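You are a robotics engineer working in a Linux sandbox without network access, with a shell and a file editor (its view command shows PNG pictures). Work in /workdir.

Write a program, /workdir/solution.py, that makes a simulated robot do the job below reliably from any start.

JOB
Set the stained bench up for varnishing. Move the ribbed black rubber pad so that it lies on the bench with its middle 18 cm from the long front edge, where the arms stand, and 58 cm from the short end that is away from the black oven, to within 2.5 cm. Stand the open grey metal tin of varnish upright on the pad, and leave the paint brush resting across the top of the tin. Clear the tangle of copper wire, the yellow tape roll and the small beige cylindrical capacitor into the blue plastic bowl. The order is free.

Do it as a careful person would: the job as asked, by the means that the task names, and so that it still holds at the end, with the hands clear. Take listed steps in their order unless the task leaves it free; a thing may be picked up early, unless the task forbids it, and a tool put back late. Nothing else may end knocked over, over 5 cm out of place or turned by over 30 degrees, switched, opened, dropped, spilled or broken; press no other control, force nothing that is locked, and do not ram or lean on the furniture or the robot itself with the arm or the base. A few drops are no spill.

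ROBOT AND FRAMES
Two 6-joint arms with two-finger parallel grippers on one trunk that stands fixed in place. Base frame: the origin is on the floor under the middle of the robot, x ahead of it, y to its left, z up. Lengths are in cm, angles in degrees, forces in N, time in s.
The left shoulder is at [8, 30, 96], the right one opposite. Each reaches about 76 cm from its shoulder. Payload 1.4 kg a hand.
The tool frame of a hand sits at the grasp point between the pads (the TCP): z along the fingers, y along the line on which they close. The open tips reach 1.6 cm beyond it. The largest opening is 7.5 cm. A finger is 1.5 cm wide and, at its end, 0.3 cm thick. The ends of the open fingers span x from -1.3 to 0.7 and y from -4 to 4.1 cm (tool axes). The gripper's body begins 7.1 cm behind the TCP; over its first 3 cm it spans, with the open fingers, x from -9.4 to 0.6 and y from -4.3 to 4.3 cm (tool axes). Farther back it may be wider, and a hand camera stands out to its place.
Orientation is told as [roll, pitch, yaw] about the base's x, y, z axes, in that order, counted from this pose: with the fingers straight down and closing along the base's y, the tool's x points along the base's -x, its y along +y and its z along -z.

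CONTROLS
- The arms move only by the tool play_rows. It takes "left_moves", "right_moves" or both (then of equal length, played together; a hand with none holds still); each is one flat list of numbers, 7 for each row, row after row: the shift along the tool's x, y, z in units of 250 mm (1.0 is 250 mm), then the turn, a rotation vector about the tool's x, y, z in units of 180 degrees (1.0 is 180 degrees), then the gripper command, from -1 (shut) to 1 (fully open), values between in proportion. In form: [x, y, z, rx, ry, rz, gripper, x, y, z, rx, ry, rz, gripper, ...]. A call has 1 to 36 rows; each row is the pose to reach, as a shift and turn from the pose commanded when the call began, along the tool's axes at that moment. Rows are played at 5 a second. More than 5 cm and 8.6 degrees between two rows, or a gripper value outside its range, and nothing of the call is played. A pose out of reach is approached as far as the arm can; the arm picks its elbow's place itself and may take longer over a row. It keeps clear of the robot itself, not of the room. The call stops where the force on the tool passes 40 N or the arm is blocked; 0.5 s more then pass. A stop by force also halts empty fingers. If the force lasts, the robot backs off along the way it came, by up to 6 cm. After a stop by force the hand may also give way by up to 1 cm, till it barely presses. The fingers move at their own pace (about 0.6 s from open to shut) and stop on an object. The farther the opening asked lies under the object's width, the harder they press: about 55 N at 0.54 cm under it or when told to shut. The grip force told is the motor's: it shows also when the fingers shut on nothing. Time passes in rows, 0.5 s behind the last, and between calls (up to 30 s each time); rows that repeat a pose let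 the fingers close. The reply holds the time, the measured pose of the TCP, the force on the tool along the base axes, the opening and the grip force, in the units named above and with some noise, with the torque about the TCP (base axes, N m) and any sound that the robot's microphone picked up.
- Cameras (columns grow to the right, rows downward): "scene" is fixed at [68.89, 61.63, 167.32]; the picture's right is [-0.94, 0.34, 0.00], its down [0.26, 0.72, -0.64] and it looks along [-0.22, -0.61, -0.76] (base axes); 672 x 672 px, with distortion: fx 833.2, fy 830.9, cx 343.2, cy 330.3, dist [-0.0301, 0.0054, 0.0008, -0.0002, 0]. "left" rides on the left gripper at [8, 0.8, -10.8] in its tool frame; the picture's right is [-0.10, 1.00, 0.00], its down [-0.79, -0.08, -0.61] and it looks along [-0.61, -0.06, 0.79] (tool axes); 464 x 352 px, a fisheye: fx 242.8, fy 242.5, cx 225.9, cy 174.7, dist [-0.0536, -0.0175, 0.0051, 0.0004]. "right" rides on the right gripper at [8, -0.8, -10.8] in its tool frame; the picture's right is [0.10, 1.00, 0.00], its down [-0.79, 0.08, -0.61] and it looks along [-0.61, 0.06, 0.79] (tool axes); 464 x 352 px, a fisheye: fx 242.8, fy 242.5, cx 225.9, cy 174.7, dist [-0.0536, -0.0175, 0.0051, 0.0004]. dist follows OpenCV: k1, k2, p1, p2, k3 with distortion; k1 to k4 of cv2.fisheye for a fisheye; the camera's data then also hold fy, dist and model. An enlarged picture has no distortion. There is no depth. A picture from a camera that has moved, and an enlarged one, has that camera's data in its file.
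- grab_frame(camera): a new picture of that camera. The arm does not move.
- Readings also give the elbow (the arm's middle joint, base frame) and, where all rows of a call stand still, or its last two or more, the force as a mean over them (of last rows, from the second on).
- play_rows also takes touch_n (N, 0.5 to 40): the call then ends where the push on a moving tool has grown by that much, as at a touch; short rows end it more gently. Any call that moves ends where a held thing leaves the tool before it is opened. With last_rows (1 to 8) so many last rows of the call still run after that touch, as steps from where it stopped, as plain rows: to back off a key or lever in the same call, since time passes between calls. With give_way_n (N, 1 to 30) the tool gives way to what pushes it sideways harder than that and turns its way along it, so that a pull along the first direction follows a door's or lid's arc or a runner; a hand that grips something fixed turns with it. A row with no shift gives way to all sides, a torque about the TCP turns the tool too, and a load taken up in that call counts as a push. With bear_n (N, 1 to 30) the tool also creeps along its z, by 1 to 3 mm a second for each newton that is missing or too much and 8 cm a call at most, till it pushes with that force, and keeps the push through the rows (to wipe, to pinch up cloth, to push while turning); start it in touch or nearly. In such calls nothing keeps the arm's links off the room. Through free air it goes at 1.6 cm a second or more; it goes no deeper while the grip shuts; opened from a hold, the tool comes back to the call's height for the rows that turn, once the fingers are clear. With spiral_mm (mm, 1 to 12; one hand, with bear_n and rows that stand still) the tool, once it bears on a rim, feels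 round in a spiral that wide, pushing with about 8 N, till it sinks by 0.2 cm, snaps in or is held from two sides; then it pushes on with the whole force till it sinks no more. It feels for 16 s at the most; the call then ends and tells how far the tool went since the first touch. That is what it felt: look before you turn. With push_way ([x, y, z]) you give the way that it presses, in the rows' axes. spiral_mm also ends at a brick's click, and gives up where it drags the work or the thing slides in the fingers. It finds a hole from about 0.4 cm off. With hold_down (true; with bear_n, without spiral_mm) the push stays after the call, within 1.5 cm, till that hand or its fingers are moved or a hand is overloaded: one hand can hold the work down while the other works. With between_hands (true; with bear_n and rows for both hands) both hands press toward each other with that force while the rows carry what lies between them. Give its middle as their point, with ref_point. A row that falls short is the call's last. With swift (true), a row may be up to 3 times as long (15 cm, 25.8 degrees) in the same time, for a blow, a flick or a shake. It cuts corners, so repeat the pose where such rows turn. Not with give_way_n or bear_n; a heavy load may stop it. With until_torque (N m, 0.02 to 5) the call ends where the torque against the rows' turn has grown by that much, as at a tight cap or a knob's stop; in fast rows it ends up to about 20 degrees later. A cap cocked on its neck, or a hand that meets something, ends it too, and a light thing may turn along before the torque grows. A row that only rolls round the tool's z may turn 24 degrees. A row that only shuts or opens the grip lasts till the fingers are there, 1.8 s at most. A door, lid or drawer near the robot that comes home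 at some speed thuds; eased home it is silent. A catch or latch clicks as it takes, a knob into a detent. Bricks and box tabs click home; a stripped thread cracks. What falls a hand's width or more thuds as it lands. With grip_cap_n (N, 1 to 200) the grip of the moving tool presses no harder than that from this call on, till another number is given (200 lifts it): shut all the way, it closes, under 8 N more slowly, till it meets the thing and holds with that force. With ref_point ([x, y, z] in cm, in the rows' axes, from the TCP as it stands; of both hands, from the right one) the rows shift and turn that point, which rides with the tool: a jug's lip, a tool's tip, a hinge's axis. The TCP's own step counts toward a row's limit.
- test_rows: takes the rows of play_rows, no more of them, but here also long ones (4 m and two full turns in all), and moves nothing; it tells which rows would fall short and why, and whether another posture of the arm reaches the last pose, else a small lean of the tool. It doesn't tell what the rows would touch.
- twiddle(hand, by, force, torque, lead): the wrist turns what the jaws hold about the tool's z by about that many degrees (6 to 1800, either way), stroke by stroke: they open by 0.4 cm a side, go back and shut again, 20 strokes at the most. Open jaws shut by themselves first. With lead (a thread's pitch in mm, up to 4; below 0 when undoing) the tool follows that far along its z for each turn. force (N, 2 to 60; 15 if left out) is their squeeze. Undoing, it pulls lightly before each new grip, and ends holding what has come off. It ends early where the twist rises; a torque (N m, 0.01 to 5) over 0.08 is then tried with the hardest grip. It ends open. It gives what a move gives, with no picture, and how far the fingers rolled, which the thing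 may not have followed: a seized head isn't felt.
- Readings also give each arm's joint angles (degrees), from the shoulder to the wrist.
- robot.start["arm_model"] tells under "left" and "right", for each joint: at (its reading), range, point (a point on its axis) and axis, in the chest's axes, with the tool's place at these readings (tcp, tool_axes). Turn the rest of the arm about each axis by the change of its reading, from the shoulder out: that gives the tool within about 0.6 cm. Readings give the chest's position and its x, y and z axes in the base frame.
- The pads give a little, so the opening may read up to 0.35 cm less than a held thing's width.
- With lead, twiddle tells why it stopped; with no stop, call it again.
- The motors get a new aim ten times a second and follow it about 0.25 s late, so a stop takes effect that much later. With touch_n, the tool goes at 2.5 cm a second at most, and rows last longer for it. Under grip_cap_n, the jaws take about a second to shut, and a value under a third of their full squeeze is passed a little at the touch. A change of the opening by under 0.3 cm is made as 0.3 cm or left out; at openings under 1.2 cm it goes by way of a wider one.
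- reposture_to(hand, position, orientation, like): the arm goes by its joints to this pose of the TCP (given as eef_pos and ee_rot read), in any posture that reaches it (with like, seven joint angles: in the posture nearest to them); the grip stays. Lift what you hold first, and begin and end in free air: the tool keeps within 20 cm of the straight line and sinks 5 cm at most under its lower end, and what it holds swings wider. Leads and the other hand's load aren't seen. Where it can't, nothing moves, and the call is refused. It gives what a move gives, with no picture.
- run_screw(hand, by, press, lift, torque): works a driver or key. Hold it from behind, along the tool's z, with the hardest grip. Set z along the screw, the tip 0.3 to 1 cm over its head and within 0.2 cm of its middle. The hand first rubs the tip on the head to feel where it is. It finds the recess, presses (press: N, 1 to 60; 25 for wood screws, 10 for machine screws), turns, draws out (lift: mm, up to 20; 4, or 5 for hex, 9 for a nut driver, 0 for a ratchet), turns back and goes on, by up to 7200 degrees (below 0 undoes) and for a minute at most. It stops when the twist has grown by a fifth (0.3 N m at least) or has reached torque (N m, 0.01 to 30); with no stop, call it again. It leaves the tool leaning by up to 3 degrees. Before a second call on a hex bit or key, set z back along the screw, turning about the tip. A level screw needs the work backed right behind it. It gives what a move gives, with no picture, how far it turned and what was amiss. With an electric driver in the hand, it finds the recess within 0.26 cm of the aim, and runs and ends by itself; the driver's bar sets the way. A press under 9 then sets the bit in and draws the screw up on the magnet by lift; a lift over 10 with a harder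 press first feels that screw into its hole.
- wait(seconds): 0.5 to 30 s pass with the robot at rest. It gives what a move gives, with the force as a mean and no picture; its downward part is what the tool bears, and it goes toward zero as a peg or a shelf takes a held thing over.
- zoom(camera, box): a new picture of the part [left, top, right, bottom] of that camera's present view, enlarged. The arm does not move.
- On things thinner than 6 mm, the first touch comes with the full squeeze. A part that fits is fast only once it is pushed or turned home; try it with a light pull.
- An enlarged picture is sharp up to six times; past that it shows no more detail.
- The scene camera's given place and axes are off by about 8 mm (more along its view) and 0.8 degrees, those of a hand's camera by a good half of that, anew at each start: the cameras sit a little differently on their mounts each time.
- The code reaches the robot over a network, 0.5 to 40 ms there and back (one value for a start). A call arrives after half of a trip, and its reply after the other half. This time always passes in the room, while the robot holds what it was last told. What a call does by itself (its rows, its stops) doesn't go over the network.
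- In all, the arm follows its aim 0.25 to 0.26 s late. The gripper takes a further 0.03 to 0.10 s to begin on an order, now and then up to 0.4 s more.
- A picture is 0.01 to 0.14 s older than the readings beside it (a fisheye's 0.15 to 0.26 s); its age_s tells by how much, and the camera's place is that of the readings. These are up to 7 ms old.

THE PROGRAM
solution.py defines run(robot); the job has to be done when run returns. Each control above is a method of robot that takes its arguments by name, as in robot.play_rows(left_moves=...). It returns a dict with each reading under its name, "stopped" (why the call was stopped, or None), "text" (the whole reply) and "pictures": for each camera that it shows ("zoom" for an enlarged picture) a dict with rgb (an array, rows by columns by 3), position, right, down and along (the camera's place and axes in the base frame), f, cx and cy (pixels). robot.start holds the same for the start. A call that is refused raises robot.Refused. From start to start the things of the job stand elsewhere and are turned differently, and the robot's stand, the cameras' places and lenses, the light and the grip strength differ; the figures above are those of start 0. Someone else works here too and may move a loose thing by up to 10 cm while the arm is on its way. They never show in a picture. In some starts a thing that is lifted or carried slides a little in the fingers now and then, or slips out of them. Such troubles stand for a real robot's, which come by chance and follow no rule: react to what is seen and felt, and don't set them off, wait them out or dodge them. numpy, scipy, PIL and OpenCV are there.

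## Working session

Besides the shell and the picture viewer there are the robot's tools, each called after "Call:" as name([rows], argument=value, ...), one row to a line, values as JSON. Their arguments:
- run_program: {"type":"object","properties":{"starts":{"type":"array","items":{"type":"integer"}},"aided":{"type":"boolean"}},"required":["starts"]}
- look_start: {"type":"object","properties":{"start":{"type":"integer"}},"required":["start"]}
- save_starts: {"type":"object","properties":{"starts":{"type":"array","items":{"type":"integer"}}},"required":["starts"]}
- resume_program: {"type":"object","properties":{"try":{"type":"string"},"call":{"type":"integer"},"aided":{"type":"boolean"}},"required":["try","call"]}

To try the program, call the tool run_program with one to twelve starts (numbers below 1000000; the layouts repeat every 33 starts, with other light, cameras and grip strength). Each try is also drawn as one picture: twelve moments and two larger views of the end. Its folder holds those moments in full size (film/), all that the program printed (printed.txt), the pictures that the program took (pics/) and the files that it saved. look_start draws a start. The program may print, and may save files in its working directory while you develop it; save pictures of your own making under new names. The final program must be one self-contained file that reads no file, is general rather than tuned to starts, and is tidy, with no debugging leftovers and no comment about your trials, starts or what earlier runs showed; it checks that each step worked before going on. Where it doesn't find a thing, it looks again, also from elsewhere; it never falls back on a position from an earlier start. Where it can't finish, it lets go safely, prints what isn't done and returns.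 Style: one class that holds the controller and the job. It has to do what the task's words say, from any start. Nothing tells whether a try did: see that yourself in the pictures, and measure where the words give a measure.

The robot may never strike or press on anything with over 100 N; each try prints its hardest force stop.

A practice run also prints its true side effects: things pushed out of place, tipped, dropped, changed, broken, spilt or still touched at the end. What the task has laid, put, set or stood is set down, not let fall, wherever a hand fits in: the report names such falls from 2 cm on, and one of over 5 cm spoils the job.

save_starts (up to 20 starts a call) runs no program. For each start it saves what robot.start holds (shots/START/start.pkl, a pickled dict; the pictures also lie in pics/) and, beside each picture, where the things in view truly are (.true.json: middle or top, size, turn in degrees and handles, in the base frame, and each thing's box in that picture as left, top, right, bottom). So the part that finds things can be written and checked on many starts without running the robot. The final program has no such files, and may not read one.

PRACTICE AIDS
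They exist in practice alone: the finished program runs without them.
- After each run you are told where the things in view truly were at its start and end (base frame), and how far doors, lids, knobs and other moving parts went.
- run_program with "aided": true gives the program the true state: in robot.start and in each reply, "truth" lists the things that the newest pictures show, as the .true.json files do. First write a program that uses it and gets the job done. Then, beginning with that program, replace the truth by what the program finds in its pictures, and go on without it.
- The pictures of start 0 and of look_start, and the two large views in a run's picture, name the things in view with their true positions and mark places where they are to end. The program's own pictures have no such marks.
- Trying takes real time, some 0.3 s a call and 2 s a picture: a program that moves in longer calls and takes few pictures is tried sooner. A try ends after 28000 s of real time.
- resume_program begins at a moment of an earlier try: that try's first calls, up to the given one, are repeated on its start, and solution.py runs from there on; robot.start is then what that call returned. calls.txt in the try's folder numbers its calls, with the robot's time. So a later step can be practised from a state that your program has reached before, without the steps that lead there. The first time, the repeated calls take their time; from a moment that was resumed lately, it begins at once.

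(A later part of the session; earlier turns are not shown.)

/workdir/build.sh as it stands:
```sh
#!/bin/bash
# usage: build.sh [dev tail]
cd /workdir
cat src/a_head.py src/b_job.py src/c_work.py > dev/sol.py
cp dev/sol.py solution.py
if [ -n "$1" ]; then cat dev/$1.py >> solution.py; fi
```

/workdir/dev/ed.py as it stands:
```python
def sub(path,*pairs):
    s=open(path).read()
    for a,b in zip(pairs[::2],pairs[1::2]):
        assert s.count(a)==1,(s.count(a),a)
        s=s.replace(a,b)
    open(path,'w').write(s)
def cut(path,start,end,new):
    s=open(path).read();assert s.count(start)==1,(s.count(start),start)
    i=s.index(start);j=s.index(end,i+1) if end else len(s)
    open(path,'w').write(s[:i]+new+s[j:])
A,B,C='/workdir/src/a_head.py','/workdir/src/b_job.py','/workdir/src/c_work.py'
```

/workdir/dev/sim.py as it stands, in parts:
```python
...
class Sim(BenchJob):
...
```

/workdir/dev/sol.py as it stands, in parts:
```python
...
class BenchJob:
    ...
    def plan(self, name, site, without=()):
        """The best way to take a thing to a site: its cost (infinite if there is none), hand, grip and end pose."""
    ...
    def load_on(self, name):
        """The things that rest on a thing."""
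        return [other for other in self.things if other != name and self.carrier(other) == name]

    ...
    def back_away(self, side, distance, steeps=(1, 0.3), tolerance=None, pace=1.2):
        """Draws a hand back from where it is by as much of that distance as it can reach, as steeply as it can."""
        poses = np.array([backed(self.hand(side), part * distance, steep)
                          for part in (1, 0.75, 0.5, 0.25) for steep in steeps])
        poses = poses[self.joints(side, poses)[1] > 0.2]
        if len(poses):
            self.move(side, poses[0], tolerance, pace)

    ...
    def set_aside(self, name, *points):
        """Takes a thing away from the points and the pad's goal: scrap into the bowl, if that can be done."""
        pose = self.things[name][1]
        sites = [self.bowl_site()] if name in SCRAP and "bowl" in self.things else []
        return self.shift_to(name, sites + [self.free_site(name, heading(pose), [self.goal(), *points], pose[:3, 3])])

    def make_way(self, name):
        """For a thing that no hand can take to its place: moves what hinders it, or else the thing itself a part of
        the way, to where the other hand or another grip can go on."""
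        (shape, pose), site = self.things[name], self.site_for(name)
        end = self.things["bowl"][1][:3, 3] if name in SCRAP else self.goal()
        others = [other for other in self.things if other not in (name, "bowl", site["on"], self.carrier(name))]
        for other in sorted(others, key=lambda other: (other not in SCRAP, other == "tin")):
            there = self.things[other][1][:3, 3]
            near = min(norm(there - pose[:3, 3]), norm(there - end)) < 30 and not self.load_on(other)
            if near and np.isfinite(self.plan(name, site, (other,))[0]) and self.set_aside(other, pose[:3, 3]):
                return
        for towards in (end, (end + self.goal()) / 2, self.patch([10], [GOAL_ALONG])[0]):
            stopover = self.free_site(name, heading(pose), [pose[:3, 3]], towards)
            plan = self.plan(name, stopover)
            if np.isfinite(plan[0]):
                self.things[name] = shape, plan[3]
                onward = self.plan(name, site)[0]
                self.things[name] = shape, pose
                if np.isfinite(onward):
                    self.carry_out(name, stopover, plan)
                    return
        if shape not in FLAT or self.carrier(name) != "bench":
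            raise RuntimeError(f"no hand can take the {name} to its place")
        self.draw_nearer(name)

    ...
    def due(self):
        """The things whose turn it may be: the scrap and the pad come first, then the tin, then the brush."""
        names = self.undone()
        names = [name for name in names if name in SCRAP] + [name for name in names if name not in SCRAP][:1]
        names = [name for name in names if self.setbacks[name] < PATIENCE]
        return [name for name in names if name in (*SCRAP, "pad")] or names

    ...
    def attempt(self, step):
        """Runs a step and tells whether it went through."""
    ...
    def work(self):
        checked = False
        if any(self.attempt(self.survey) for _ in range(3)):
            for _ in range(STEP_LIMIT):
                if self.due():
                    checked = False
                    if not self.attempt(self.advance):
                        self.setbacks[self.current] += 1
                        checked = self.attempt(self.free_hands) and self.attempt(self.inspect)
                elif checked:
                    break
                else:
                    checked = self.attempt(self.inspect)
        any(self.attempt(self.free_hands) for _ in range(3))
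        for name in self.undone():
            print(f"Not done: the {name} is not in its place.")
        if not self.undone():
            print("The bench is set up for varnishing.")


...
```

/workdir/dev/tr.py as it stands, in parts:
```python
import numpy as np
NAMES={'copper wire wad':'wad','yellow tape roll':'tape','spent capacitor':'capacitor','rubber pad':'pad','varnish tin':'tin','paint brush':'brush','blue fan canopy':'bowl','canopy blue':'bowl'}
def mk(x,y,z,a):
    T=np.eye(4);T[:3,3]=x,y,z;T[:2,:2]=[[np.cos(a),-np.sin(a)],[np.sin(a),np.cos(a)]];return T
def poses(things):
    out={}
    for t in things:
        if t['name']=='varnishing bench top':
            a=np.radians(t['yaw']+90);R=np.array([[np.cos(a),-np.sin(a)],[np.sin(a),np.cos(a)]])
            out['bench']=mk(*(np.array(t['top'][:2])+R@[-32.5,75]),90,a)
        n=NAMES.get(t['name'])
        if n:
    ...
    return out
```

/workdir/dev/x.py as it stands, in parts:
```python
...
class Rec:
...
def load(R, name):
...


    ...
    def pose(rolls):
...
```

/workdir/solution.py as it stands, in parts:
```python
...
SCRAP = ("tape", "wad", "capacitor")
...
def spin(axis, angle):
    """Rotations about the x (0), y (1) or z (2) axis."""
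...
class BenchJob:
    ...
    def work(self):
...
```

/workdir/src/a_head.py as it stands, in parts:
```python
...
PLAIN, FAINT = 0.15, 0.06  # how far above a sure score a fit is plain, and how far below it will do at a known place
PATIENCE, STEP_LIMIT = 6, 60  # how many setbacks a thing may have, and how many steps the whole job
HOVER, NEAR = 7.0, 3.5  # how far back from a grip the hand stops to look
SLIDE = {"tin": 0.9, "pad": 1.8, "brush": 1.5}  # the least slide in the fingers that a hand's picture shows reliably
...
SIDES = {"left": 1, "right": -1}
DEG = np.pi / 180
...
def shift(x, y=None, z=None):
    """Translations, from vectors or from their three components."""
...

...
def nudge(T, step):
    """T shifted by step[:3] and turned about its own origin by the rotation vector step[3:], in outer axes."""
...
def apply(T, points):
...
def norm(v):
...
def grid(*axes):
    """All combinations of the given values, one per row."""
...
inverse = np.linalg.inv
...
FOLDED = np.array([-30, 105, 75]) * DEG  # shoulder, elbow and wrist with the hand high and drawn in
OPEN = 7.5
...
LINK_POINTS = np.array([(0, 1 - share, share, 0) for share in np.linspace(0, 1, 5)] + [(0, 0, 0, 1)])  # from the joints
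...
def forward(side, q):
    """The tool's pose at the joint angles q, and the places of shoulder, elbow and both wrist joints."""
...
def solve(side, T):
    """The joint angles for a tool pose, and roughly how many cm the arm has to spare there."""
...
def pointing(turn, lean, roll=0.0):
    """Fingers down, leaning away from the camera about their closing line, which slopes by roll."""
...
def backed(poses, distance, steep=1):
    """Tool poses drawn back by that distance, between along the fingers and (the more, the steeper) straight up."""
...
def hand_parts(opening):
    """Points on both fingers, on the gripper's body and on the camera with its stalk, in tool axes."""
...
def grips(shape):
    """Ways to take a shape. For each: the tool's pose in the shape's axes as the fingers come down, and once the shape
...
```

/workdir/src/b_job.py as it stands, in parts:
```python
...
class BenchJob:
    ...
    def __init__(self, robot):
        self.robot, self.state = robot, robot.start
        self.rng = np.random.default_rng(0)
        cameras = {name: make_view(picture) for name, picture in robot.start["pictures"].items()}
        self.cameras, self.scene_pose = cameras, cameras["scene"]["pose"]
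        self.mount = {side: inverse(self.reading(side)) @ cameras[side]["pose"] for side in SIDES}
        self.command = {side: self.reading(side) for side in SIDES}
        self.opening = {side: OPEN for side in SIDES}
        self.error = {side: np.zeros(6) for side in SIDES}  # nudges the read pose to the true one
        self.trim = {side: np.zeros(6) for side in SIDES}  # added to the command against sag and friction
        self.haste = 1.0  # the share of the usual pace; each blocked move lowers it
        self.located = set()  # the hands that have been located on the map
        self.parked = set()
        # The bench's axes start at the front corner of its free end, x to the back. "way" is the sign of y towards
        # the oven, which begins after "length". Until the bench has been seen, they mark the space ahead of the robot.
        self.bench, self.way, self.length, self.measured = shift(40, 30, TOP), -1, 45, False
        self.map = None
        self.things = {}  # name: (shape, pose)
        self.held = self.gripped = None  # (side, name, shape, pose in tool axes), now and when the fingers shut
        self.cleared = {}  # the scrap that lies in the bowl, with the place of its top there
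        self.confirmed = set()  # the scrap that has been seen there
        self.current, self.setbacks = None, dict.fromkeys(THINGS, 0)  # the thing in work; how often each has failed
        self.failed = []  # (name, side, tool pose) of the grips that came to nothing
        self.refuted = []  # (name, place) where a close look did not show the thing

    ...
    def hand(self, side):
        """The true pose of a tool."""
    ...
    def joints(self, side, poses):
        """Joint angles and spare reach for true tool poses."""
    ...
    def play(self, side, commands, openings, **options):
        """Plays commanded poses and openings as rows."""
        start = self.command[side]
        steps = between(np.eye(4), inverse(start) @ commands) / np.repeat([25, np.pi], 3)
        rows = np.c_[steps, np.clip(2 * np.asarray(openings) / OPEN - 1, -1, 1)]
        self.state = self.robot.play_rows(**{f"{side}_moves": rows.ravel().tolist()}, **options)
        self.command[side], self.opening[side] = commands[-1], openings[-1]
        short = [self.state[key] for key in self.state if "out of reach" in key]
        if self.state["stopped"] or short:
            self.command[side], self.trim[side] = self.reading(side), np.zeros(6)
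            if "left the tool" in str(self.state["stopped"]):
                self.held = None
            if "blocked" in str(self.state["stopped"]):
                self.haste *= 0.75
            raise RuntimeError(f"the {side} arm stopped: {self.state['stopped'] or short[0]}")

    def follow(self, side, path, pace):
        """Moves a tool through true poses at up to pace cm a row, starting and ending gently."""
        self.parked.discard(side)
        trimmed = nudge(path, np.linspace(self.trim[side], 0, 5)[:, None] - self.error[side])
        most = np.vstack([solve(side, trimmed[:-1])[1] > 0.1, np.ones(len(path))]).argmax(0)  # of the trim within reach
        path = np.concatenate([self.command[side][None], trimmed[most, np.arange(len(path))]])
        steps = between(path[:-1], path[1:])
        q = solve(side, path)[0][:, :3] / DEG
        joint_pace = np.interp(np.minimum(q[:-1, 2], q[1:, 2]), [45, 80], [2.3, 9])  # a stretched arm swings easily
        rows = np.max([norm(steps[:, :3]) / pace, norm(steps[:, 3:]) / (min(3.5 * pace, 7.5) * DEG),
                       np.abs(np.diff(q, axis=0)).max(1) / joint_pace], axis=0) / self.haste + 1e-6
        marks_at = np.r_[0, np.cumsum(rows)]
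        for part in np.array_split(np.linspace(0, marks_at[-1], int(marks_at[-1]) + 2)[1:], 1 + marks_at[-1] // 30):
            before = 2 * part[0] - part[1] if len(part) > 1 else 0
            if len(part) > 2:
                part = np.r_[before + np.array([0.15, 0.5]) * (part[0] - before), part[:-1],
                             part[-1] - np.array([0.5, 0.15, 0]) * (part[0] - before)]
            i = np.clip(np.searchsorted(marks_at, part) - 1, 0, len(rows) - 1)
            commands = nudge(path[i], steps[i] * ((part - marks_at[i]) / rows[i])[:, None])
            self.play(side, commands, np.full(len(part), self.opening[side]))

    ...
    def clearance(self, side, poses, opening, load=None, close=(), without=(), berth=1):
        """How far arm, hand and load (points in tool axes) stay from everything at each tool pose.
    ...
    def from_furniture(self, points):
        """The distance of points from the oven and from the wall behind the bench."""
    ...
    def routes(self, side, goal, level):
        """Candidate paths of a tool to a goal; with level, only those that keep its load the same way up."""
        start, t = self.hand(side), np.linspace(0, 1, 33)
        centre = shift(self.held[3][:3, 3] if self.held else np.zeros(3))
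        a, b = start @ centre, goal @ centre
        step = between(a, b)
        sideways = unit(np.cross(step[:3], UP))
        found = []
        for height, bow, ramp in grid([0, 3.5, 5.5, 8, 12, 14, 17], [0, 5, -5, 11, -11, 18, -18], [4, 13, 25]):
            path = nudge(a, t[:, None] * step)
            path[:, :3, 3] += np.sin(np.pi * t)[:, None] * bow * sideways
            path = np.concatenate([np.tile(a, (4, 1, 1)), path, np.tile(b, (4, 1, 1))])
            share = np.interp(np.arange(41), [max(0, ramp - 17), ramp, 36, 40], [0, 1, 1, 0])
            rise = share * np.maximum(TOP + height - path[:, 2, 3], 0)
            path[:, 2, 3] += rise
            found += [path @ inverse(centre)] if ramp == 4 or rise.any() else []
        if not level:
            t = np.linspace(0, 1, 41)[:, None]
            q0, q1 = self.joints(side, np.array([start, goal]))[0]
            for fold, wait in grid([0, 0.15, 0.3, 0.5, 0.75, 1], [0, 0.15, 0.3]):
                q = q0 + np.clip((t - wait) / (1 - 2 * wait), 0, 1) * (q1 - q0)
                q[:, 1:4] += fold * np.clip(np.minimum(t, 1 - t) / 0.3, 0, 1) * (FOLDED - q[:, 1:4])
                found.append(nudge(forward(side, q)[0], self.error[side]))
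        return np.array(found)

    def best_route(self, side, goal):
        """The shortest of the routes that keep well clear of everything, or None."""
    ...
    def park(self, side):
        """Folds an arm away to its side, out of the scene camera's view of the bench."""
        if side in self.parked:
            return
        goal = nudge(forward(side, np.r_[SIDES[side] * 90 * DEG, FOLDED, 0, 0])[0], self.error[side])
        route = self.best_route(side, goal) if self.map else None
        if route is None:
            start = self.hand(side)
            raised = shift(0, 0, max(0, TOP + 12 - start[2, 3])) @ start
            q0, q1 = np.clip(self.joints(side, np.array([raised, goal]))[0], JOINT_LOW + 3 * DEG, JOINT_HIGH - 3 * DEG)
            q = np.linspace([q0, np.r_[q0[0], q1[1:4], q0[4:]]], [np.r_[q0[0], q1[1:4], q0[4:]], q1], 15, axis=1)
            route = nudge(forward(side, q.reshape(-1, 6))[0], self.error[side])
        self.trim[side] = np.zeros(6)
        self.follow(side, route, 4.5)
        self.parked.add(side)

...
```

```bash
cd /workdir; ps aux --sort=-%cpu | head -4 | cut -c1-150; ls -la runs/039_start1047 | head -20; head -c 9000 runs/039_start1047/out.txt | cut -c1-170 | grep -v "settle" | head -70
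```

```text
USER       PID %CPU %MEM    VSZ   RSS TTY      STAT START   TIME COMMAND
root         1  0.3  0.3  67244 14376 ?        S<Ll Dec25   4:21 /process_api --firecracker-init --addr 0.0.0.0:2024 --max-ws-buffer-size 32768 --bloc
root     11515  0.1  0.0      0     0 ?        I    05:23   0:02 [kdamond.0]
total 1228
drwxr-xr-x   4 agent agent    4096 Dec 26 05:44 .
drwxr-xr-x 108 agent agent    4096 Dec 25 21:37 ..
-rw-r--r--   1 agent agent   65949 Jan  1  1970 calls.txt
drwxr-xr-x   2 agent agent    4096 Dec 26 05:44 film
-rw-r--r--   1 agent agent 1046307 Jan  1  1970 film.png
-rw-r--r--   1 agent agent   14544 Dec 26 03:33 out.txt
drwxr-xr-x   2 agent agent    4096 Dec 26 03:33 pics
-rw-r--r--   1 agent agent       0 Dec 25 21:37 printed.txt
-rw-r--r--   1 agent agent  105767 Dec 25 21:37 solution.py
#13 search bowl 0.26 bowl [64.6  -7.62 90.  ] 0.3s
#13 search tape 0.37 tape [45.53  0.4  90.  ] 0.7s
#13 search tin 0.18 tin [64.2  29.57 90.  ] 0.3s
#13 search pad 0.23 pad [71.44 17.2  90.  ] 0.4s
#13 search brush 0.24 brush [37.78 45.16 90.  ] 1.2s
#13 search wad 0.95 wad [40.54  7.95 90.  ] 0.4s
#13 search capacitor 0.03 capacitor [53.39 21.31 90.  ] 1.7s
#16 look left cam [ 45.  26. 121.] 132  err [ 0.63  1.18 -0.68] [-0.11  6.23  1.63]
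#19 look left cam [ 40.  40. 124.] 59  err [ 0.17  0.43 -0.92] [-3.41  4.91  1.85]
#22 look left cam [ 43.  46. 125.] 42  err [ 0.26  0.25 -1.09] [-3.65  4.51  1.92]
#25 look left cam [ 43.  31. 123.] 112  err [ 0.45  1.03 -1.04] [-1.58  5.92  2.  ]
#30 look right cam [ 38.  -1. 125.] 98  err [-1.04 -0.2  -1.04] [-3.29  0.23 -0.07]
#33 look right cam [ 39.  -9. 129.] 107  err [-1.09  0.82 -1.01] [-3.14  0.78  0.05]
#33 search capacitor 0.03 capacitor [53.47 20.97 90.  ] 11.3s
#33 PLAN tape bowl () 8.7 right at [-0.33 -0.28  1.94] lean 28 q [35. 33. 77. 40. -4. -3.] spare 7.7 5.6s
#33 PLAN wad bowl () 11.5 right at [0.29 0.07 1.62] lean 20 q [  57.   44.   62.   64.   18. -108.] spare 2.9 5.2s
#33 PLAN capacitor bowl () 8.6 left at [-0.32  0.19  4.1 ] lean 25 q [-11.  28.  80.  43.   6.  20.] spare 8.3 4.8s
#33 PLAN pad bench () 4.9 left at [-2.22 -0.08  1.79] lean 46 q [-16.  56.  48.  26. -17. -12.] spare 2.3 0.2s
#37 look right cam [ 44.   6. 112.] 156  err [-0.46 -0.92 -0.55] [-3.26  0.3   0.14]
#37 track wad 0.16 0.69 terr 
#41 look right cam [ 44.   7. 108.] 179  err [-0.38 -0.93 -0.68] [-3.29  0.36  0.2 ]
#41 track wad 0.07 0.77 terr 
#50 place 8.7 [67.32 -7.   94.44] lean 54 tilt 74 low 93.1 room 0.8
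     by things [2.17 0.65 0.2 ]
#56 look right cam [ 50.  -7. 105.] 0 NOT REGISTERED err [ 1.79 -0.29 -0.48] [-3.29  0.36  0.2 ]
#57 track bowl 0.23 0.24 terr 
#65 PLAN tape bowl () 6.2 right at [-0.37 -0.06  1.95] lean 25 q [40. 33. 75. 47. 10. 28.] spare 7.3 5.9s
#65 PLAN capacitor bowl () 6.9 left at [-0.37 -0.06  4.1 ] lean 25 q [-14.  28.  80.  43. -12. -19.] spare 8.4 9.2s
#65 PLAN pad bench () 4.9 left at [-2.22 -0.08  1.79] lean 46 q [-16.  56.  48.  26. -17. -12.] spare 2.3 0.2s
#69 look right cam [ 32.  -3. 106.] 91  err [ 1.45 -0.39  0.07] [-3.54  0.75 -0.35]
#69 track tape 0.05 0.36 terr 
#73 look right cam [ 33.  -3. 102.] 80  err [ 1.34 -0.2  -0.02] [-3.44  0.67 -0.15]
#73 track tape 0.03 0.36 terr 
#85 place 5.9 [66.01 -7.61 95.18] lean 51 tilt 26 low 93.6 room 1.1
     by things [ 0.73  0.01 -0.46]
#90 look right cam [ 47.  -8. 106.] 0 NOT REGISTERED err [ 2.07 -0.19 -0.48] [-3.44  0.67 -0.15]
#91 track bowl 0.06 0.23 terr 
#98 PLAN capacitor bowl () 7.1 left at [-0.37 -0.06  4.1 ] lean 25 q [-14.  28.  80.  43. -12. -19.] spare 8.4 7.3s
#98 PLAN pad bench () 4.9 left at [-2.22 -0.08  1.79] lean 46 q [-16.  56.  48.  26. -17. -12.] spare 2.3 0.1s
#99 Setback: the right arm stopped: stopped in row 14 (right hand): the arm was blocked (forearm on something outside); the commanded pose is now the measured one
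#102 Setback: the right arm stopped: stopped in row 5 (right hand): the arm was blocked; the commanded pose is now the measured one
#102 PLAN capacitor bowl () 7.3 left at [-0.24  0.29  4.1 ] lean 25 q [-10.  31.  75.  50.  14.  40.] spare 7.2 8.0s
#102 PLAN pad bench () 4.9 left at [-2.22 -0.08  1.79] lean 46 q [-16.  56.  48.  26. -17. -12.] spare 2.3 0.2s
#103 Setback: the right arm stopped: stopped in row 7 (right hand): the force on the tool passed its limit at 40 N (the readings are from after the stop); the commanded p
#106 Setback: the right arm stopped: stopped in row 6 (right hand): the force on the tool passed its limit at 40 N (the readings are from after the stop); the commanded p
#106 PLAN capacitor bowl () 7.3 right at [-0.54 -0.65  3.81] lean 55 q [48. 58. 45. 20. -3.  0.] spare 1.9 7.8s
#106 PLAN pad bench () 4.9 left at [-2.22 -0.08  1.79] lean 46 q [-16.  56.  48.  26. -17. -12.] spare 2.3 0.2s
#107 Setback: the right arm stopped: stopped in row 13 (right hand): the force on the tool passed its limit at 47 N (the readings are from after the stop); the commanded 
#110 Setback: the right arm stopped: stopped in row 9 (right hand): the force on the tool passed its limit at 40 N (the readings are from after the stop); the commanded p
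#110 PLAN capacitor bowl () 7.7 left at [-0.31 -0.37  4.08] lean 31 q [-18.  33.  72.  56. -31. -62.] spare 6.6 8.1s
#110 PLAN pad bench () 4.9 left at [-2.22 -0.08  1.79] lean 46 q [-16.  56.  48.  26. -17. -12.] spare 2.3 0.2s
#111 Setback: the right arm stopped: stopped in row 12 (right hand): the force on the tool passed its limit at 40 N (the readings are from after the stop); the commanded 
#114 Setback: the right arm stopped: stopped in row 6 (right hand): the force on the tool passed its limit at 40 N (the readings are from after the stop); the commanded p
#114 PLAN capacitor bowl () 8.1 left at [-0.18  0.5   4.06] lean 34 q [-5. 31. 75. 53. 29. 63.] spare 7.2 8.0s
#114 PLAN pad bench () 4.9 left at [-2.22 -0.08  1.79] lean 46 q [-16.  56.  48.  26. -17. -12.] spare 2.3 0.1s
#115 Setback: the right arm stopped: stopped in row 8 (right hand): the force on the tool passed its limit at 40 N (the readings are from after the stop); the commanded p
#117 INSPECT
#127 search bowl 0.13 bowl [64.34 -8.82 90.  ] 0.2s
#127 search capacitor 0.04 capacitor [53.45 20.97 90.  ] 1.6s
#128 Setback: the right arm stopped: stopped in row 21 (right hand): the force on the tool passed its limit at 41 N (the readings are from after the stop); the commanded 
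#128 PLAN capacitor bowl () 8.4 left at [-0.3   0.11  4.11] lean 22 q [-12.  30.  76.  47.   1.  10.] spare 7.4 8.3s
#128 PLAN pad bench () 4.7 left at [-2.22 -0.08  1.79] lean 46 q [-16.  56.  48.  26. -18. -13.] spare 2.3 0.2s
#134 look left cam [54. 16. 99.] 37  err [ 0.39  0.96 -1.53] [1.23 4.62 1.71]
#134 track pad 0.65 0.24 terr 
#138 look left cam [55. 16. 97.] 28  err [-0.02  0.86 -1.71] [1.11 4.76 1.48]
#138 track pad 0.26 0.22 terr 
#148 Setback: the left arm stopped: stopped in row 1 (left hand): the force on the tool passed its limit at 40 N (the readings are from after the stop); the commanded pos
#148 place 2.0 [68.35 13.87 90.72] lean 46 tilt 0 low 90.4 room 2.2
#151 look left cam [53. 13. 96.] 38  err [ 0.34  1.   -1.77] [1.55 4.81 1.61]
#152 fit_held 0 [0. 0. 0.] [0. 0. 0.]
```

```bash
cd /workdir && grep -c . runs/039_start1047/out.txt; grep "Setback" runs/039_start1047/out.txt | cut -c1-150 | head -14; tail -5 runs/039_start1047/out.txt | cut -c1-200; tail -3 runs/039_start1047/calls.txt | cut -c1-200; echo; grep -v "settle\|look" runs/039_start1035/out.txt | sed -n '/STROKE/,$p' | cut -c1-150 | head -64
```

```text
145
#99 Setback: the right arm stopped: stopped in row 14 (right hand): the arm was blocked (forearm on something outside); the commanded pose is now the 
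#102 Setback: the right arm stopped: stopped in row 5 (right hand): the arm was blocked; the commanded pose is now the measured one
#103 Setback: the right arm stopped: stopped in row 7 (right hand): the force on the tool passed its limit at 40 N (the readings are from after the st
#106 Setback: the right arm stopped: stopped in row 6 (right hand): the force on the tool passed its limit at 40 N (the readings are from after the st
#107 Setback: the right arm stopped: stopped in row 13 (right hand): the force on the tool passed its limit at 47 N (the readings are from after the s
#110 Setback: the right arm stopped: stopped in row 9 (right hand): the force on the tool passed its limit at 40 N (the readings are from after the st
#111 Setback: the right arm stopped: stopped in row 12 (right hand): the force on the tool passed its limit at 40 N (the readings are from after the s
#114 Setback: the right arm stopped: stopped in row 6 (right hand): the force on the tool passed its limit at 40 N (the readings are from after the st
#115 Setback: the right arm stopped: stopped in row 8 (right hand): the force on the tool passed its limit at 40 N (the readings are from after the st
#128 Setback: the right arm stopped: stopped in row 21 (right hand): the force on the tool passed its limit at 41 N (the readings are from after the s
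#148 Setback: the left arm stopped: stopped in row 1 (left hand): the force on the tool passed its limit at 40 N (the readings are from after the stop
#182 Setback: the right arm stopped: stopped in row 7 (right hand): the force on the tool passed its limit at 46 N (the readings are from after the st
#183 Setback: the right arm stopped: stopped in row 25 (right hand): the arm was blocked (upper arm on something outside); the commanded pose is now t
#184 Setback: the right arm stopped: stopped in row 1 (right hand): the arm was blocked (upper arm on something outside); the commanded pose is now th
#1820 INSPECT
#1931 Setback: the right arm stopped: stopped in row 12 (right hand): the arm was blocked (upper arm on something outside); the commanded pose is now the measured one
#1931 INSPECT
#2107 search bowl 0.12 bowl [64.53 -8.99 90.  ] 0.3s
#2107 search capacitor 0.03 capacitor [53.45 20.97 90.  ] 2.1s
2769 18999.6 s play_rows
2770 19006.9 s play_rows
2771 19014.2 s play_rows

#136 STROKE ('pad',) 13.4 (array([-2.76, -2.15]), 'lean 61 spare 1.8')
#142 track pad 0.06 0.29 terr 
#150 track pad 2.06 0.29 terr 
#150 STROKE ('pad',) 14.7 (array([-0.78, -0.91]), 'lean 58 spare 1.3')
#154 track pad 0.06 0.29 terr 
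#161 track pad 2.07 0.28 terr 
#161 STROKE ('pad',) 16.2 (array([1.92, 0.14]), 'lean 61 spare 1.7')
#165 track pad 0.05 0.29 terr 
#172 track pad 0.90 0.30 terr 
#172 PLAN pad bench ()  0.0s
#172 PLAN pad bench ('brush',)  0.0s
#172 PLAN pad bench ('tin',) 3.9 left at [-5.32  0.    1.79] lean 46 q [-6. 56. 44. 32.  8.  0.] spare 1.8 0.0s
#172 PLAN tin bench () 1.9 left at [-2.27 -3.71  7.05] lean 36 q [-6. 34. 66. 45. 18. 16.] spare 5.2 0.2s
#177 track tin 3.17 0.23 terr 
#177 PLAN pad bench ()  0.0s
#177 PLAN pad bench ('brush',)  0.0s
#177 PLAN pad bench ('tin',) 3.6 left at [-5.32  0.    1.79] lean 46 q [-7. 57. 42. 34.  6. -2.] spare 1.6 0.0s
#177 PLAN tin bench () 1.1 left at [-2.26 -3.72  7.02] lean 33 q [-5. 32. 69. 47. 16. 16.] spare 5.8 0.2s
#181 track tin 0.10 0.23 terr 
#184 track tin 0.04 0.25 terr 
#196 fit_held 0 [0. 0. 0.] [0. 0. 0.]
#196 place 1.1 [51.29 26.89 93.65] lean 33 tilt 0 low 90.0 room 7.3
#200 fit_held 0 [0. 0. 0.] [0. 0. 0.]
#211 track tin 0.43 0.23 terr 
#211 PLAN pad bench ()  0.0s
#211 PLAN pad bench ('brush',)  0.0s
#211 PLAN pad bench ('tin',) 3.6 left at [-5.32  0.    1.79] lean 46 q [-7. 58. 42. 33.  5. -2.] spare 1.6 0.0s
#211 PLAN tin bench () 0.3 left at [-2.23 -3.74  7.01] lean 24 q [-7. 24. 77. 55. 13. 16.] spare 7.6 0.3s
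#215 track tin 0.14 0.21 terr 
#219 track tin 0.04 0.23 terr 
#227 fit_held 0 [0. 0. 0.] [0. 0. 0.]
#227 place 0.6 [51.29 26.89 93.65] lean 24 tilt 0 low 90.0 room 7.3
#231 fit_held 0 [0. 0. 0.] [0. 0. 0.]
#242 track tin 0.25 0.21 terr 
#242 PLAN pad bench ()  0.0s
#242 PLAN pad bench ('brush',)  0.0s
#242 PLAN pad bench ('tin',) 3.6 left at [-5.32  0.    1.79] lean 46 q [-7. 57. 43. 33.  4. -2.] spare 1.7 0.0s
#242 PLAN tin bench () 0.3 left at [-2.23 -3.74  7.01] lean 24 q [-7. 25. 77. 54. 12. 16.] spare 7.7 0.2s
#246 track tin 0.01 0.21 terr 
#250 track tin 0.07 0.22 terr 
#259 fit_held 0 [0. 0. 0.] [0. 0. 0.]
#259 place 0.6 [51.29 26.89 93.65] lean 24 tilt 0 low 90.0 room 7.0
#263 fit_held 0 [0. 0. 0.] [0. 0. 0.]
#273 track tin 0.34 0.21 terr 
#273 PLAN pad bench ()  0.0s
#273 PLAN pad bench ('brush',)  0.0s
#273 PLAN pad bench ('tin',) 3.6 left at [-5.32  0.    1.79] lean 46 q [-7. 57. 43. 33.  4. -2.] spare 1.7 0.0s
#273 PLAN tin bench () 0.3 left at [-2.23 -3.74  7.01] lean 24 q [-7. 25. 76. 55. 12. 16.] spare 7.5 0.2s
#277 track tin 0.14 0.20 terr 
#280 track tin 0.05 0.21 terr 
#291 fit_held 0 [0. 0. 0.] [0. 0. 0.]
#291 place 0.6 [51.29 26.89 93.65] lean 24 tilt 0 low 90.0 room 7.4
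#295 fit_held 0 [0. 0. 0.] [0. 0. 0.]
#308 track tin 0.34 0.21 terr 
#308 PLAN pad bench ()  0.0s
#308 PLAN pad bench ('brush',)  0.0s
#308 PLAN pad bench ('tin',) 3.6 left at [-5.32  0.    1.79] lean 46 q [-7. 57. 43. 33.  4. -2.] spare 1.6 0.0s
#308 PLAN tin bench () 0.3 left at [-2.24 -3.73  7.  ] lean 27 q [-7. 21. 82. 49. 13. 15.] spare 9.0 0.2s
#312 track tin 0.10 0.21 terr 
#316 track tin 0.01 0.23 terr 
#326 fit_held 0 [0. 0. 0.] [0. 0. 0.]
#326 place 0.6 [51.29 26.89 93.65] lean 27 tilt 0 low 90.0 room 7.2
#330 fit_held 0 [0. 0. 0.] [0. 0. 0.]
#341 track tin 0.12 0.22 terr 
```

```bash
cd /workdir && cat > dev/t54.py <<'E'
import sys;sys.path.insert(0,'/workdir/dev')
from sim import *
J=Sim(24);side='right'
J.things.pop('tape');J.things.pop('wad')
p=json.load(open(sorted(__import__('glob').glob('/workdir/runs/039_start1047/pics/*_right.json'),key=lambda f:int(f.split('/')[-1].split('_')[0]))[int(sys.argv[1])]))
C=shift(p['position']);C[:3,:3]=Rotation.from_matrix(np.array([p['right'],p['down'],p['along']]).T).as_matrix()
J.at[side]=C@inverse(J.mount[side]);J.error[side]=np.r_[2.07,-.19,-.48,np.array([-3.44,.67,-.15])*DEG];J.state['right_gripper_width']=5.6
print(p['position'],J.at[side][:3,3],solve(side,J.at[side])[0]/DEG,solve(side,J.at[side])[1],'bench',J.bench[:3,3])
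goal=nudge(forward(side,np.r_[SIDES[side]*90*DEG,FOLDED,0,0])[0],J.error[side])
r=J.best_route(side,goal)
P=J.routes(side,goal,False);sp=J.joints(side,P)[1]
room=J.clearance(side,P.reshape(-1,4,4),5.6).reshape(-1,41)
for i in range(len(P)-18,len(P)): print(i,'spare %.1f room0 %.1f min %.1f'%(sp[i].min(),room[i,0],room[i].min()),end=' | ')
print('none' if r is None else 'found')
if r is not None:
    q=J.joints(side,r)[0];pl=forward(side,q)[1]
    for k in range(0,26,2): print(q[k]/DEG,pl[k,2],(J.from_furniture(LINK_POINTS@pl[k])-4).min().round(1),J.from_furniture(apply(r[k],np.vstack(hand_parts(5.6)))).min().round(1))
E
ls runs/039_start1047/pics | grep right.png | sort -n | head -12 | tr '\n' ' '; OMP_NUM_THREADS=1 python3 dev/t54.py 8; sed -n '92,104p' runs/039_start1047/calls.txt; grep -m1 "#103 Set" runs/039_start1047/out.txt
```

```text
000_right.png 037_right.png 041_right.png 046_right.png 051_right.png 070_right.png 086_right.png 090_right.png 110_right.png [45.26, -8.04, 106.02] [ 58.7  -7.5 105.6] [26.2 35.2 53.6 41.1 16.4 23.4] 3.0929502910113555 bench [29.8 75.  90. ]
63 spare 3.1 room0 4.5 min -12.5 | 64 spare 3.1 room0 4.5 min -12.5 | 65 spare 3.1 room0 4.5 min -12.2 | 66 spare 3.1 room0 4.5 min -10.6 | 67 spare 3.1 room0 4.5 min -9.7 | 68 spare 3.1 room0 4.5 min -9.1 | 69 spare 3.1 room0 4.5 min -9.4 | 70 spare 3.1 room0 4.5 min -7.2 | 71 spare 3.1 room0 4.5 min -5.8 | 72 spare 3.1 room0 4.5 min -8.0 | 73 spare 3.1 room0 4.5 min -4.4 | 74 spare 3.1 room0 4.5 min -0.7 | 75 spare 3.1 room0 4.5 min -6.6 | 76 spare 3.1 room0 4.5 min -1.7 | 77 spare 3.1 room0 4.5 min -0.8 | 78 spare 3.1 room0 4.5 min -5.5 | 79 spare 3.1 room0 4.5 min -0.7 | 80 spare 3.1 room0 4.5 min -0.7 | none
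92 185.1 s play_rows
93 185.8 s play_rows
94 188.5 s play_rows
95 189.2 s play_rows
96 191.2 s play_rows
97 192.7 s play_rows
98 195.8 s play_rows
99 207.6 s play_rows
100 210.3 s play_rows
101 211.5 s play_rows
102 213.0 s play_rows
103 223.9 s play_rows
104 225.8 s play_rows
#103 Setback: the right arm stopped: stopped in row 7 (right hand): the force on the tool passed its limit at 40 N (the readings are from after the stop); the commanded pose is now the measured one
```

```bash
cd /workdir && python3 - <<'E'
import sys;sys.path.insert(0,'dev')
from ed import *
sub(A,'''PATIENCE, STEP_LIMIT = 6, 60  # how many setbacks a thing may have, and how many steps the whole job
''','''PATIENCE, JAM_LIMIT = 6, 5  # how many setbacks a thing may have, and how often the arms may run into something
STEP_LIMIT, TIME_LIMIT = 60, 1300  # after so many steps or seconds no new step is begun
''')
sub(B,'''        self.haste = 1.0  # the share of the usual pace; each blocked move lowers it
''','''        self.jams = 0  # how often an arm has run into something; each time lowers the pace
''','''            if "blocked" in str(self.state["stopped"]):
                self.haste *= 0.75
''','''            self.jams += "blocked" in str(self.state["stopped"]) or "passed its limit" in str(self.state["stopped"])
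''','''joint_pace], axis=0) / self.haste + 1e-6
''','''joint_pace], axis=0) * (1 + min(0.25 * self.jams, 1)) + 1e-6
        if rows.sum() > 500:
            raise RuntimeError(f"the {side} arm cannot follow that path")
''',
'''            for fold, wait in grid([0, 0.15, 0.3, 0.5, 0.75, 1], [0, 0.15, 0.3]):
                q = q0 + np.clip((t - wait) / (1 - 2 * wait), 0, 1) * (q1 - q0)
''','''            kinds = np.vstack([grid([0, 0.15, 0.3, 0.5, 0.75, 1], [0, 0.15, 0.3], [0]),
                               grid([0.75, 1], [0.3], -self.way * np.array([5, 10, 16, 24]) * DEG)])
            for fold, wait, sway in kinds:  # the arm folds up on its way, and sways from the oven while it does so
                q = q0 + np.clip((t - wait) / (1 - 2 * wait), 0, 1) * (q1 - q0)
                q[:, :1] += sway * np.clip(np.minimum(t, 1 - t) / 0.12, 0, 1)
''',
'''        route = self.best_route(side, goal) if self.map else None
        if route is None:
            start = self.hand(side)
''','''        if self.map:
            route = self.best_route(side, goal)
            if route is None:
                self.back_away(side, 6)
                route = self.best_route(side, goal)
            if route is None:
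                raise RuntimeError(f"no clear route to fold the {side} arm away")
        else:
            start = self.hand(side)
''')
sub(C,'''            near = min(norm(there - pose[:3, 3]), norm(there - end)) < 30 and not self.load_on(other)
            if near and np.isfinite(self.plan(name, site, (other,))[0]) and self.set_aside(other, pose[:3, 3]):
                return
''','''            if min(norm(there - pose[:3, 3]), norm(there - end)) < 30 and not self.load_on(other):
                cost, side, index, _ = self.plan(name, site, (other,))
                if np.isfinite(cost):
                    tool = pose @ grips(shape)[0][index]
                    taken = apply(np.array([tool, backed(tool, HOVER)]), np.vstack(hand_parts(OPEN))[::9])
                    if self.set_aside(other, there, pose[:3, 3], *taken.reshape(-1, 3)):
                        return
''',
'''                if self.due():
                    checked = False
''','''                if self.state["t"] > TIME_LIMIT or self.jams >= JAM_LIMIT:
                    break
                if self.due():
                    checked = False
''',
'''        any(self.attempt(self.free_hands) for _ in range(3))
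''','''        any(self.attempt(self.free_hands) for _ in range(3 if self.jams < JAM_LIMIT else 1))
''')
E
./build.sh; cat > dev/t55.py <<'E'
import sys;sys.path.insert(0,'/workdir/dev')
from sim import *
for i in eval(sys.argv[1]):
    J=Sim(i);side='right';g=np.random.default_rng(i);J.state['right_gripper_width']=5.6;out=[]
    B=J.things['bowl'][1][:3,3];n=400
    T=shift(B+g.uniform([-12,-7,12],[0,7,20],(n,3)))@pointing(g.uniform(-40,50,n)*DEG,g.uniform(10,65,n)*DEG,g.uniform(-20,20,n)*DEG)
    J.error[side]=np.r_[g.normal(0,.8,3),g.normal(0,2.5*DEG,3)]
    T=T[(J.joints(side,T)[1]>.5)];T=T[J.clearance(side,T,5.6)>1.5][:9]
    goal=nudge(forward(side,np.r_[SIDES[side]*90*DEG,FOLDED,0,0])[0],J.error[side])
    for t in T:
        J.at[side]=nudge(t,-J.error[side]);r=J.best_route(side,goal)
        if r is None: out.append('NONE');continue
        pl=forward(side,J.joints(side,r)[0])[1]
        d=np.minimum((J.from_furniture(LINK_POINTS@pl)-4).min(1),J.from_furniture(apply(r,np.vstack(hand_parts(5.6)))).min(1))
        out.append('%.1f>%.1f'%(d[0],d.min()))
    print(i,' '.join(out),flush=True)
E
(OMP_NUM_THREADS=1 timeout 60 python3 dev/t55.py "[24,14,5,32,13,11,30]" & OMP_NUM_THREADS=1 timeout 60 python3 dev/t54.py 8 | tail -15 | cut -c1-600 > /tmp/x; wait; cat /tmp/x); grep -B5 -A1 "#163 Set\|#202 Set\|#310 Set" runs/039_start1040/out.txt | cut -c1-170
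```

```text
24 2.7>2.7 4.7>4.7 9.3>8.3 5.0>5.0 2.8>2.8 2.9>2.9 5.2>5.2 2.8>2.8 2.8>2.8
14 9.1>9.1 8.1>7.3 8.6>8.6 13.4>7.9 9.7>7.5 12.7>7.6 5.4>5.4 17.3>6.3 6.6>6.0
5 4.1>4.1 4.2>4.2 5.5>4.9 4.5>4.5 14.8>11.3 11.6>8.4 7.9>7.1 3.9>3.8 13.4>11.6
32 8.4>6.0 8.7>8.2 16.3>8.0 10.3>7.9 3.2>3.2 6.5>6.2 11.2>6.5 13.0>8.1 11.6>6.5
13 9.3>5.4 3.7>3.7 7.6>7.6 6.0>4.0 7.2>4.8 7.4>7.2 6.8>5.8 8.3>6.3 4.6>4.6
11 9.4>7.4 6.6>6.2 15.8>11.5 4.7>4.7 20.1>12.3 10.3>7.6 15.0>13.2 15.8>13.2 8.6>7.8
30 5.2>5.0 2.8>2.8 2.5>2.5 3.5>3.5 5.6>5.5 9.8>7.0 10.0>7.0 9.6>8.7 8.3>7.3
[45.26, -8.04, 106.02] [ 58.7  -7.5 105.6] [26.2 35.2 53.6 41.1 16.4 23.4] 3.0929502910113555 bench [29.8 75.  90. ]
71 spare 3.1 room0 4.5 min -5.8 | 72 spare 3.1 room0 4.5 min -8.0 | 73 spare 3.1 room0 4.5 min -4.4 | 74 spare 3.1 room0 4.5 min -0.7 | 75 spare 3.1 room0 4.5 min -6.6 | 76 spare 3.1 room0 4.5 min -1.7 | 77 spare 3.1 room0 4.5 min -0.8 | 78 spare 3.1 room0 4.5 min -5.5 | 79 spare 3.1 room0 4.5 min -0.7 | 80 spare 3.1 room0 4.5 min -0.7 | 81 spare 3.1 room0 4.5 min 2.7 | 82 spare 3.1 room0 4.5 min 4.5 | 83 spare 3.1 room0 4.5 min 4.5 | 84 spare 3.1 room0 4.5 min 4.5 | 85 spare 3.1 room0 4.5 min 2.7 | 86 spare 3.1 room0 4.5 min 4.4 | 87 spare 3.1 room0 4.5 min 4.5 | 88 spare 3.1 room0 4.5 min 4.
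[26.2 35.2 53.6 41.1 16.4 23.4] [ 43.4 -11.7 124. ] 5.5 6.2
[30.3 24.4 62.2 46.8 16.4 23.4] [ 37.9 -11.3 127.5] 5.8 7.1
[34.5 13.5 70.8 52.4 16.4 23.4] [ 32.3 -11.9 130.1] 8.9 7.3
[36.2  2.6 79.3 58.1 16.4 23.4] [ 27.5 -14.3 131.8] 10.5 7.0
[36.2 -8.3 87.9 63.7 16.4 23.4] [ 23.1 -17.5 132.4] 13.1 8.2
[ 36.2 -19.1  96.4  69.4  16.4  23.4] [ 18.9 -20.6 132.2] 17.1 11.7
[ 36.2 -30.  105.   75.   16.4  23.4] [ 14.8 -23.6 131. ] 21.6 16.3
[ 21.6 -30.  105.   75.   14.3  20.5] [ 16.1 -26.  131. ] 19.8 15.7
[  7.1 -30.  105.   75.   12.3  17.5] [ 16.8 -28.6 131. ] 19.0 14.8
[ -7.4 -30.  105.   75.   10.2  14.6] [ 16.8 -31.4 131. ] 19.0 14.7
[-21.9 -30.  105.   75.    8.2  11.7] [ 16.1 -34.1 131. ] 19.9 15.4
[-36.4 -30.  105.   75.    6.1   8.8] [ 14.8 -36.5 131. ] 21.6 17.2
[-51.  -30.  105.   75.    4.1   5.8] [ 12.9 -38.5 131. ] 24.1 19.9
     settle [-0.15  0.18 -1.01] -> [ 0.07 -0.03 -0.12] 0.3 deg 2 trim [-0.04  0.29  0.46] F [-0.6, -1.5, -0.7] w 7.5
#153 look right cam [ 56. -11.  95.] 38  err [ 0.08 -0.73 -1.08] [-3.4   2.35  0.73]
#153 track pad 0.16 0.21 terr 
     settle [-0.09 -0.2  -1.18] -> [0.1  0.04 0.15] 0.5 deg 6 trim [-0.17  0.03 -0.19] F [4.8, 1.7, 0.5] w 7.5
     settle [ 0.1  -0.05 -0.5 ] -> [-0.2  -0.12 -0.6 ] 1.1 deg 1 trim [-0.08 -0.01 -0.64] F [-10.1, -2.8, 0.0] w 7.5
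#163 Setback: the right arm stopped: stopped in row 3 (right hand): the force on the tool passed its limit at 40 N (the readings are from after the stop); the commanded p
#168 INSPECT
--
     settle [-0.08  0.21 -1.72] -> [-0.1   0.01 -0.03] 0.4 deg 1 trim [-0.07  0.19 -1.24] F [8.0, 3.0, 3.7] w 7.48
#197 look right cam [55. -9. 95.] 32  err [-0.05 -0.84 -1.03] [-3.45  2.57  0.73]
#197 track pad 0.28 0.25 terr 
     settle [-0.14 -0.1  -0.25] -> [-0.08 -0.06 -0.12] 0.4 deg 3 trim [ 0.07 -0.04  0.51] F [6.2, 2.6, -0.4] w 7.48
     settle [-0.22 -0.17 -2.11] -> [-0.22 -0.17 -2.11] 2.4 deg 0 trim [ 0.07 -0.04  0.51] F [-11.2, -4.7, -2.2] w 7.48
#202 Setback: the fingers did not come down round the pad
#206 INSPECT
--
     settle [0.07 0.04 0.01] -> [0.07 0.04 0.01] 0.3 deg 0 trim [ 0.16  0.24 -0.35] F [-4.3, 0.1, -0.7] w 7.5
     settle [-0.11  0.07 -0.16] -> [-0.13 -0.02 -0.06] 0.4 deg 4 trim [-0.36  0.38 -0.76] F [-3.8, -1.0, 2.2] w 7.5
     settle [ 0.99 -0.11  1.68] -> [ 0.39 -0.11  0.23] 0.7 deg 1 trim [0.53 0.28 0.75] F [-4.3, 1.0, -3.3] w 5.01
#310 look left cam [33. 23. 98.] 58  err [ 0.03 -0.18  0.37] [-1.65 -2.    1.68]
#310 fit_held 0 [0. 0. 0.] [0. 0. 0.]
#310 Setback: no room to set the brush down
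#310 place 1.1 [42.91 25.84 91.11] lean 37 tilt 0 low 90.3 room 2.3
```

```bash
cd /workdir && cat > dev/t56.py <<'E'
import sys;sys.path.insert(0,'/workdir/dev')
from sim import *
J=Sim(12)
for n in SCRAP: J.things.pop(n);J.cleared[n]=np.zeros(3)
J.things['pad']='pad',shift(74.5,19.5,90)@spin(2,168*DEG);J.things['tin']='tin',shift(51.5,26.1,90)
J.work();print(J.notes[:12])
E
(OMP_NUM_THREADS=1 timeout 100 python3 dev/t56.py 2>&1 | cut -c1-500 & OMP_NUM_THREADS=1 timeout 170 python3 dev/sim.py "[24,2,32,13]" | cut -c1-300; wait); awk 'length>120{print FILENAME": "FNR": "$0}' solution.py; tail -4 solution.py
```

```text
The bench is set up for varnishing.
['tin>ASIDE L 39° 4.0', 'pad x5>ben L 46° 3.5', 'tin>pad L 42° 1.4', 'bru x-3>tin L 40° 5.6']
24  48s 
 2  75s DRAW pad [-9.8 -0.1] | tin>ASIDE L 30° 2.6
32  65s DRAW pad [-8.5  5.3]
13  48s 


def run(robot):
    BenchJob(robot).work()
```

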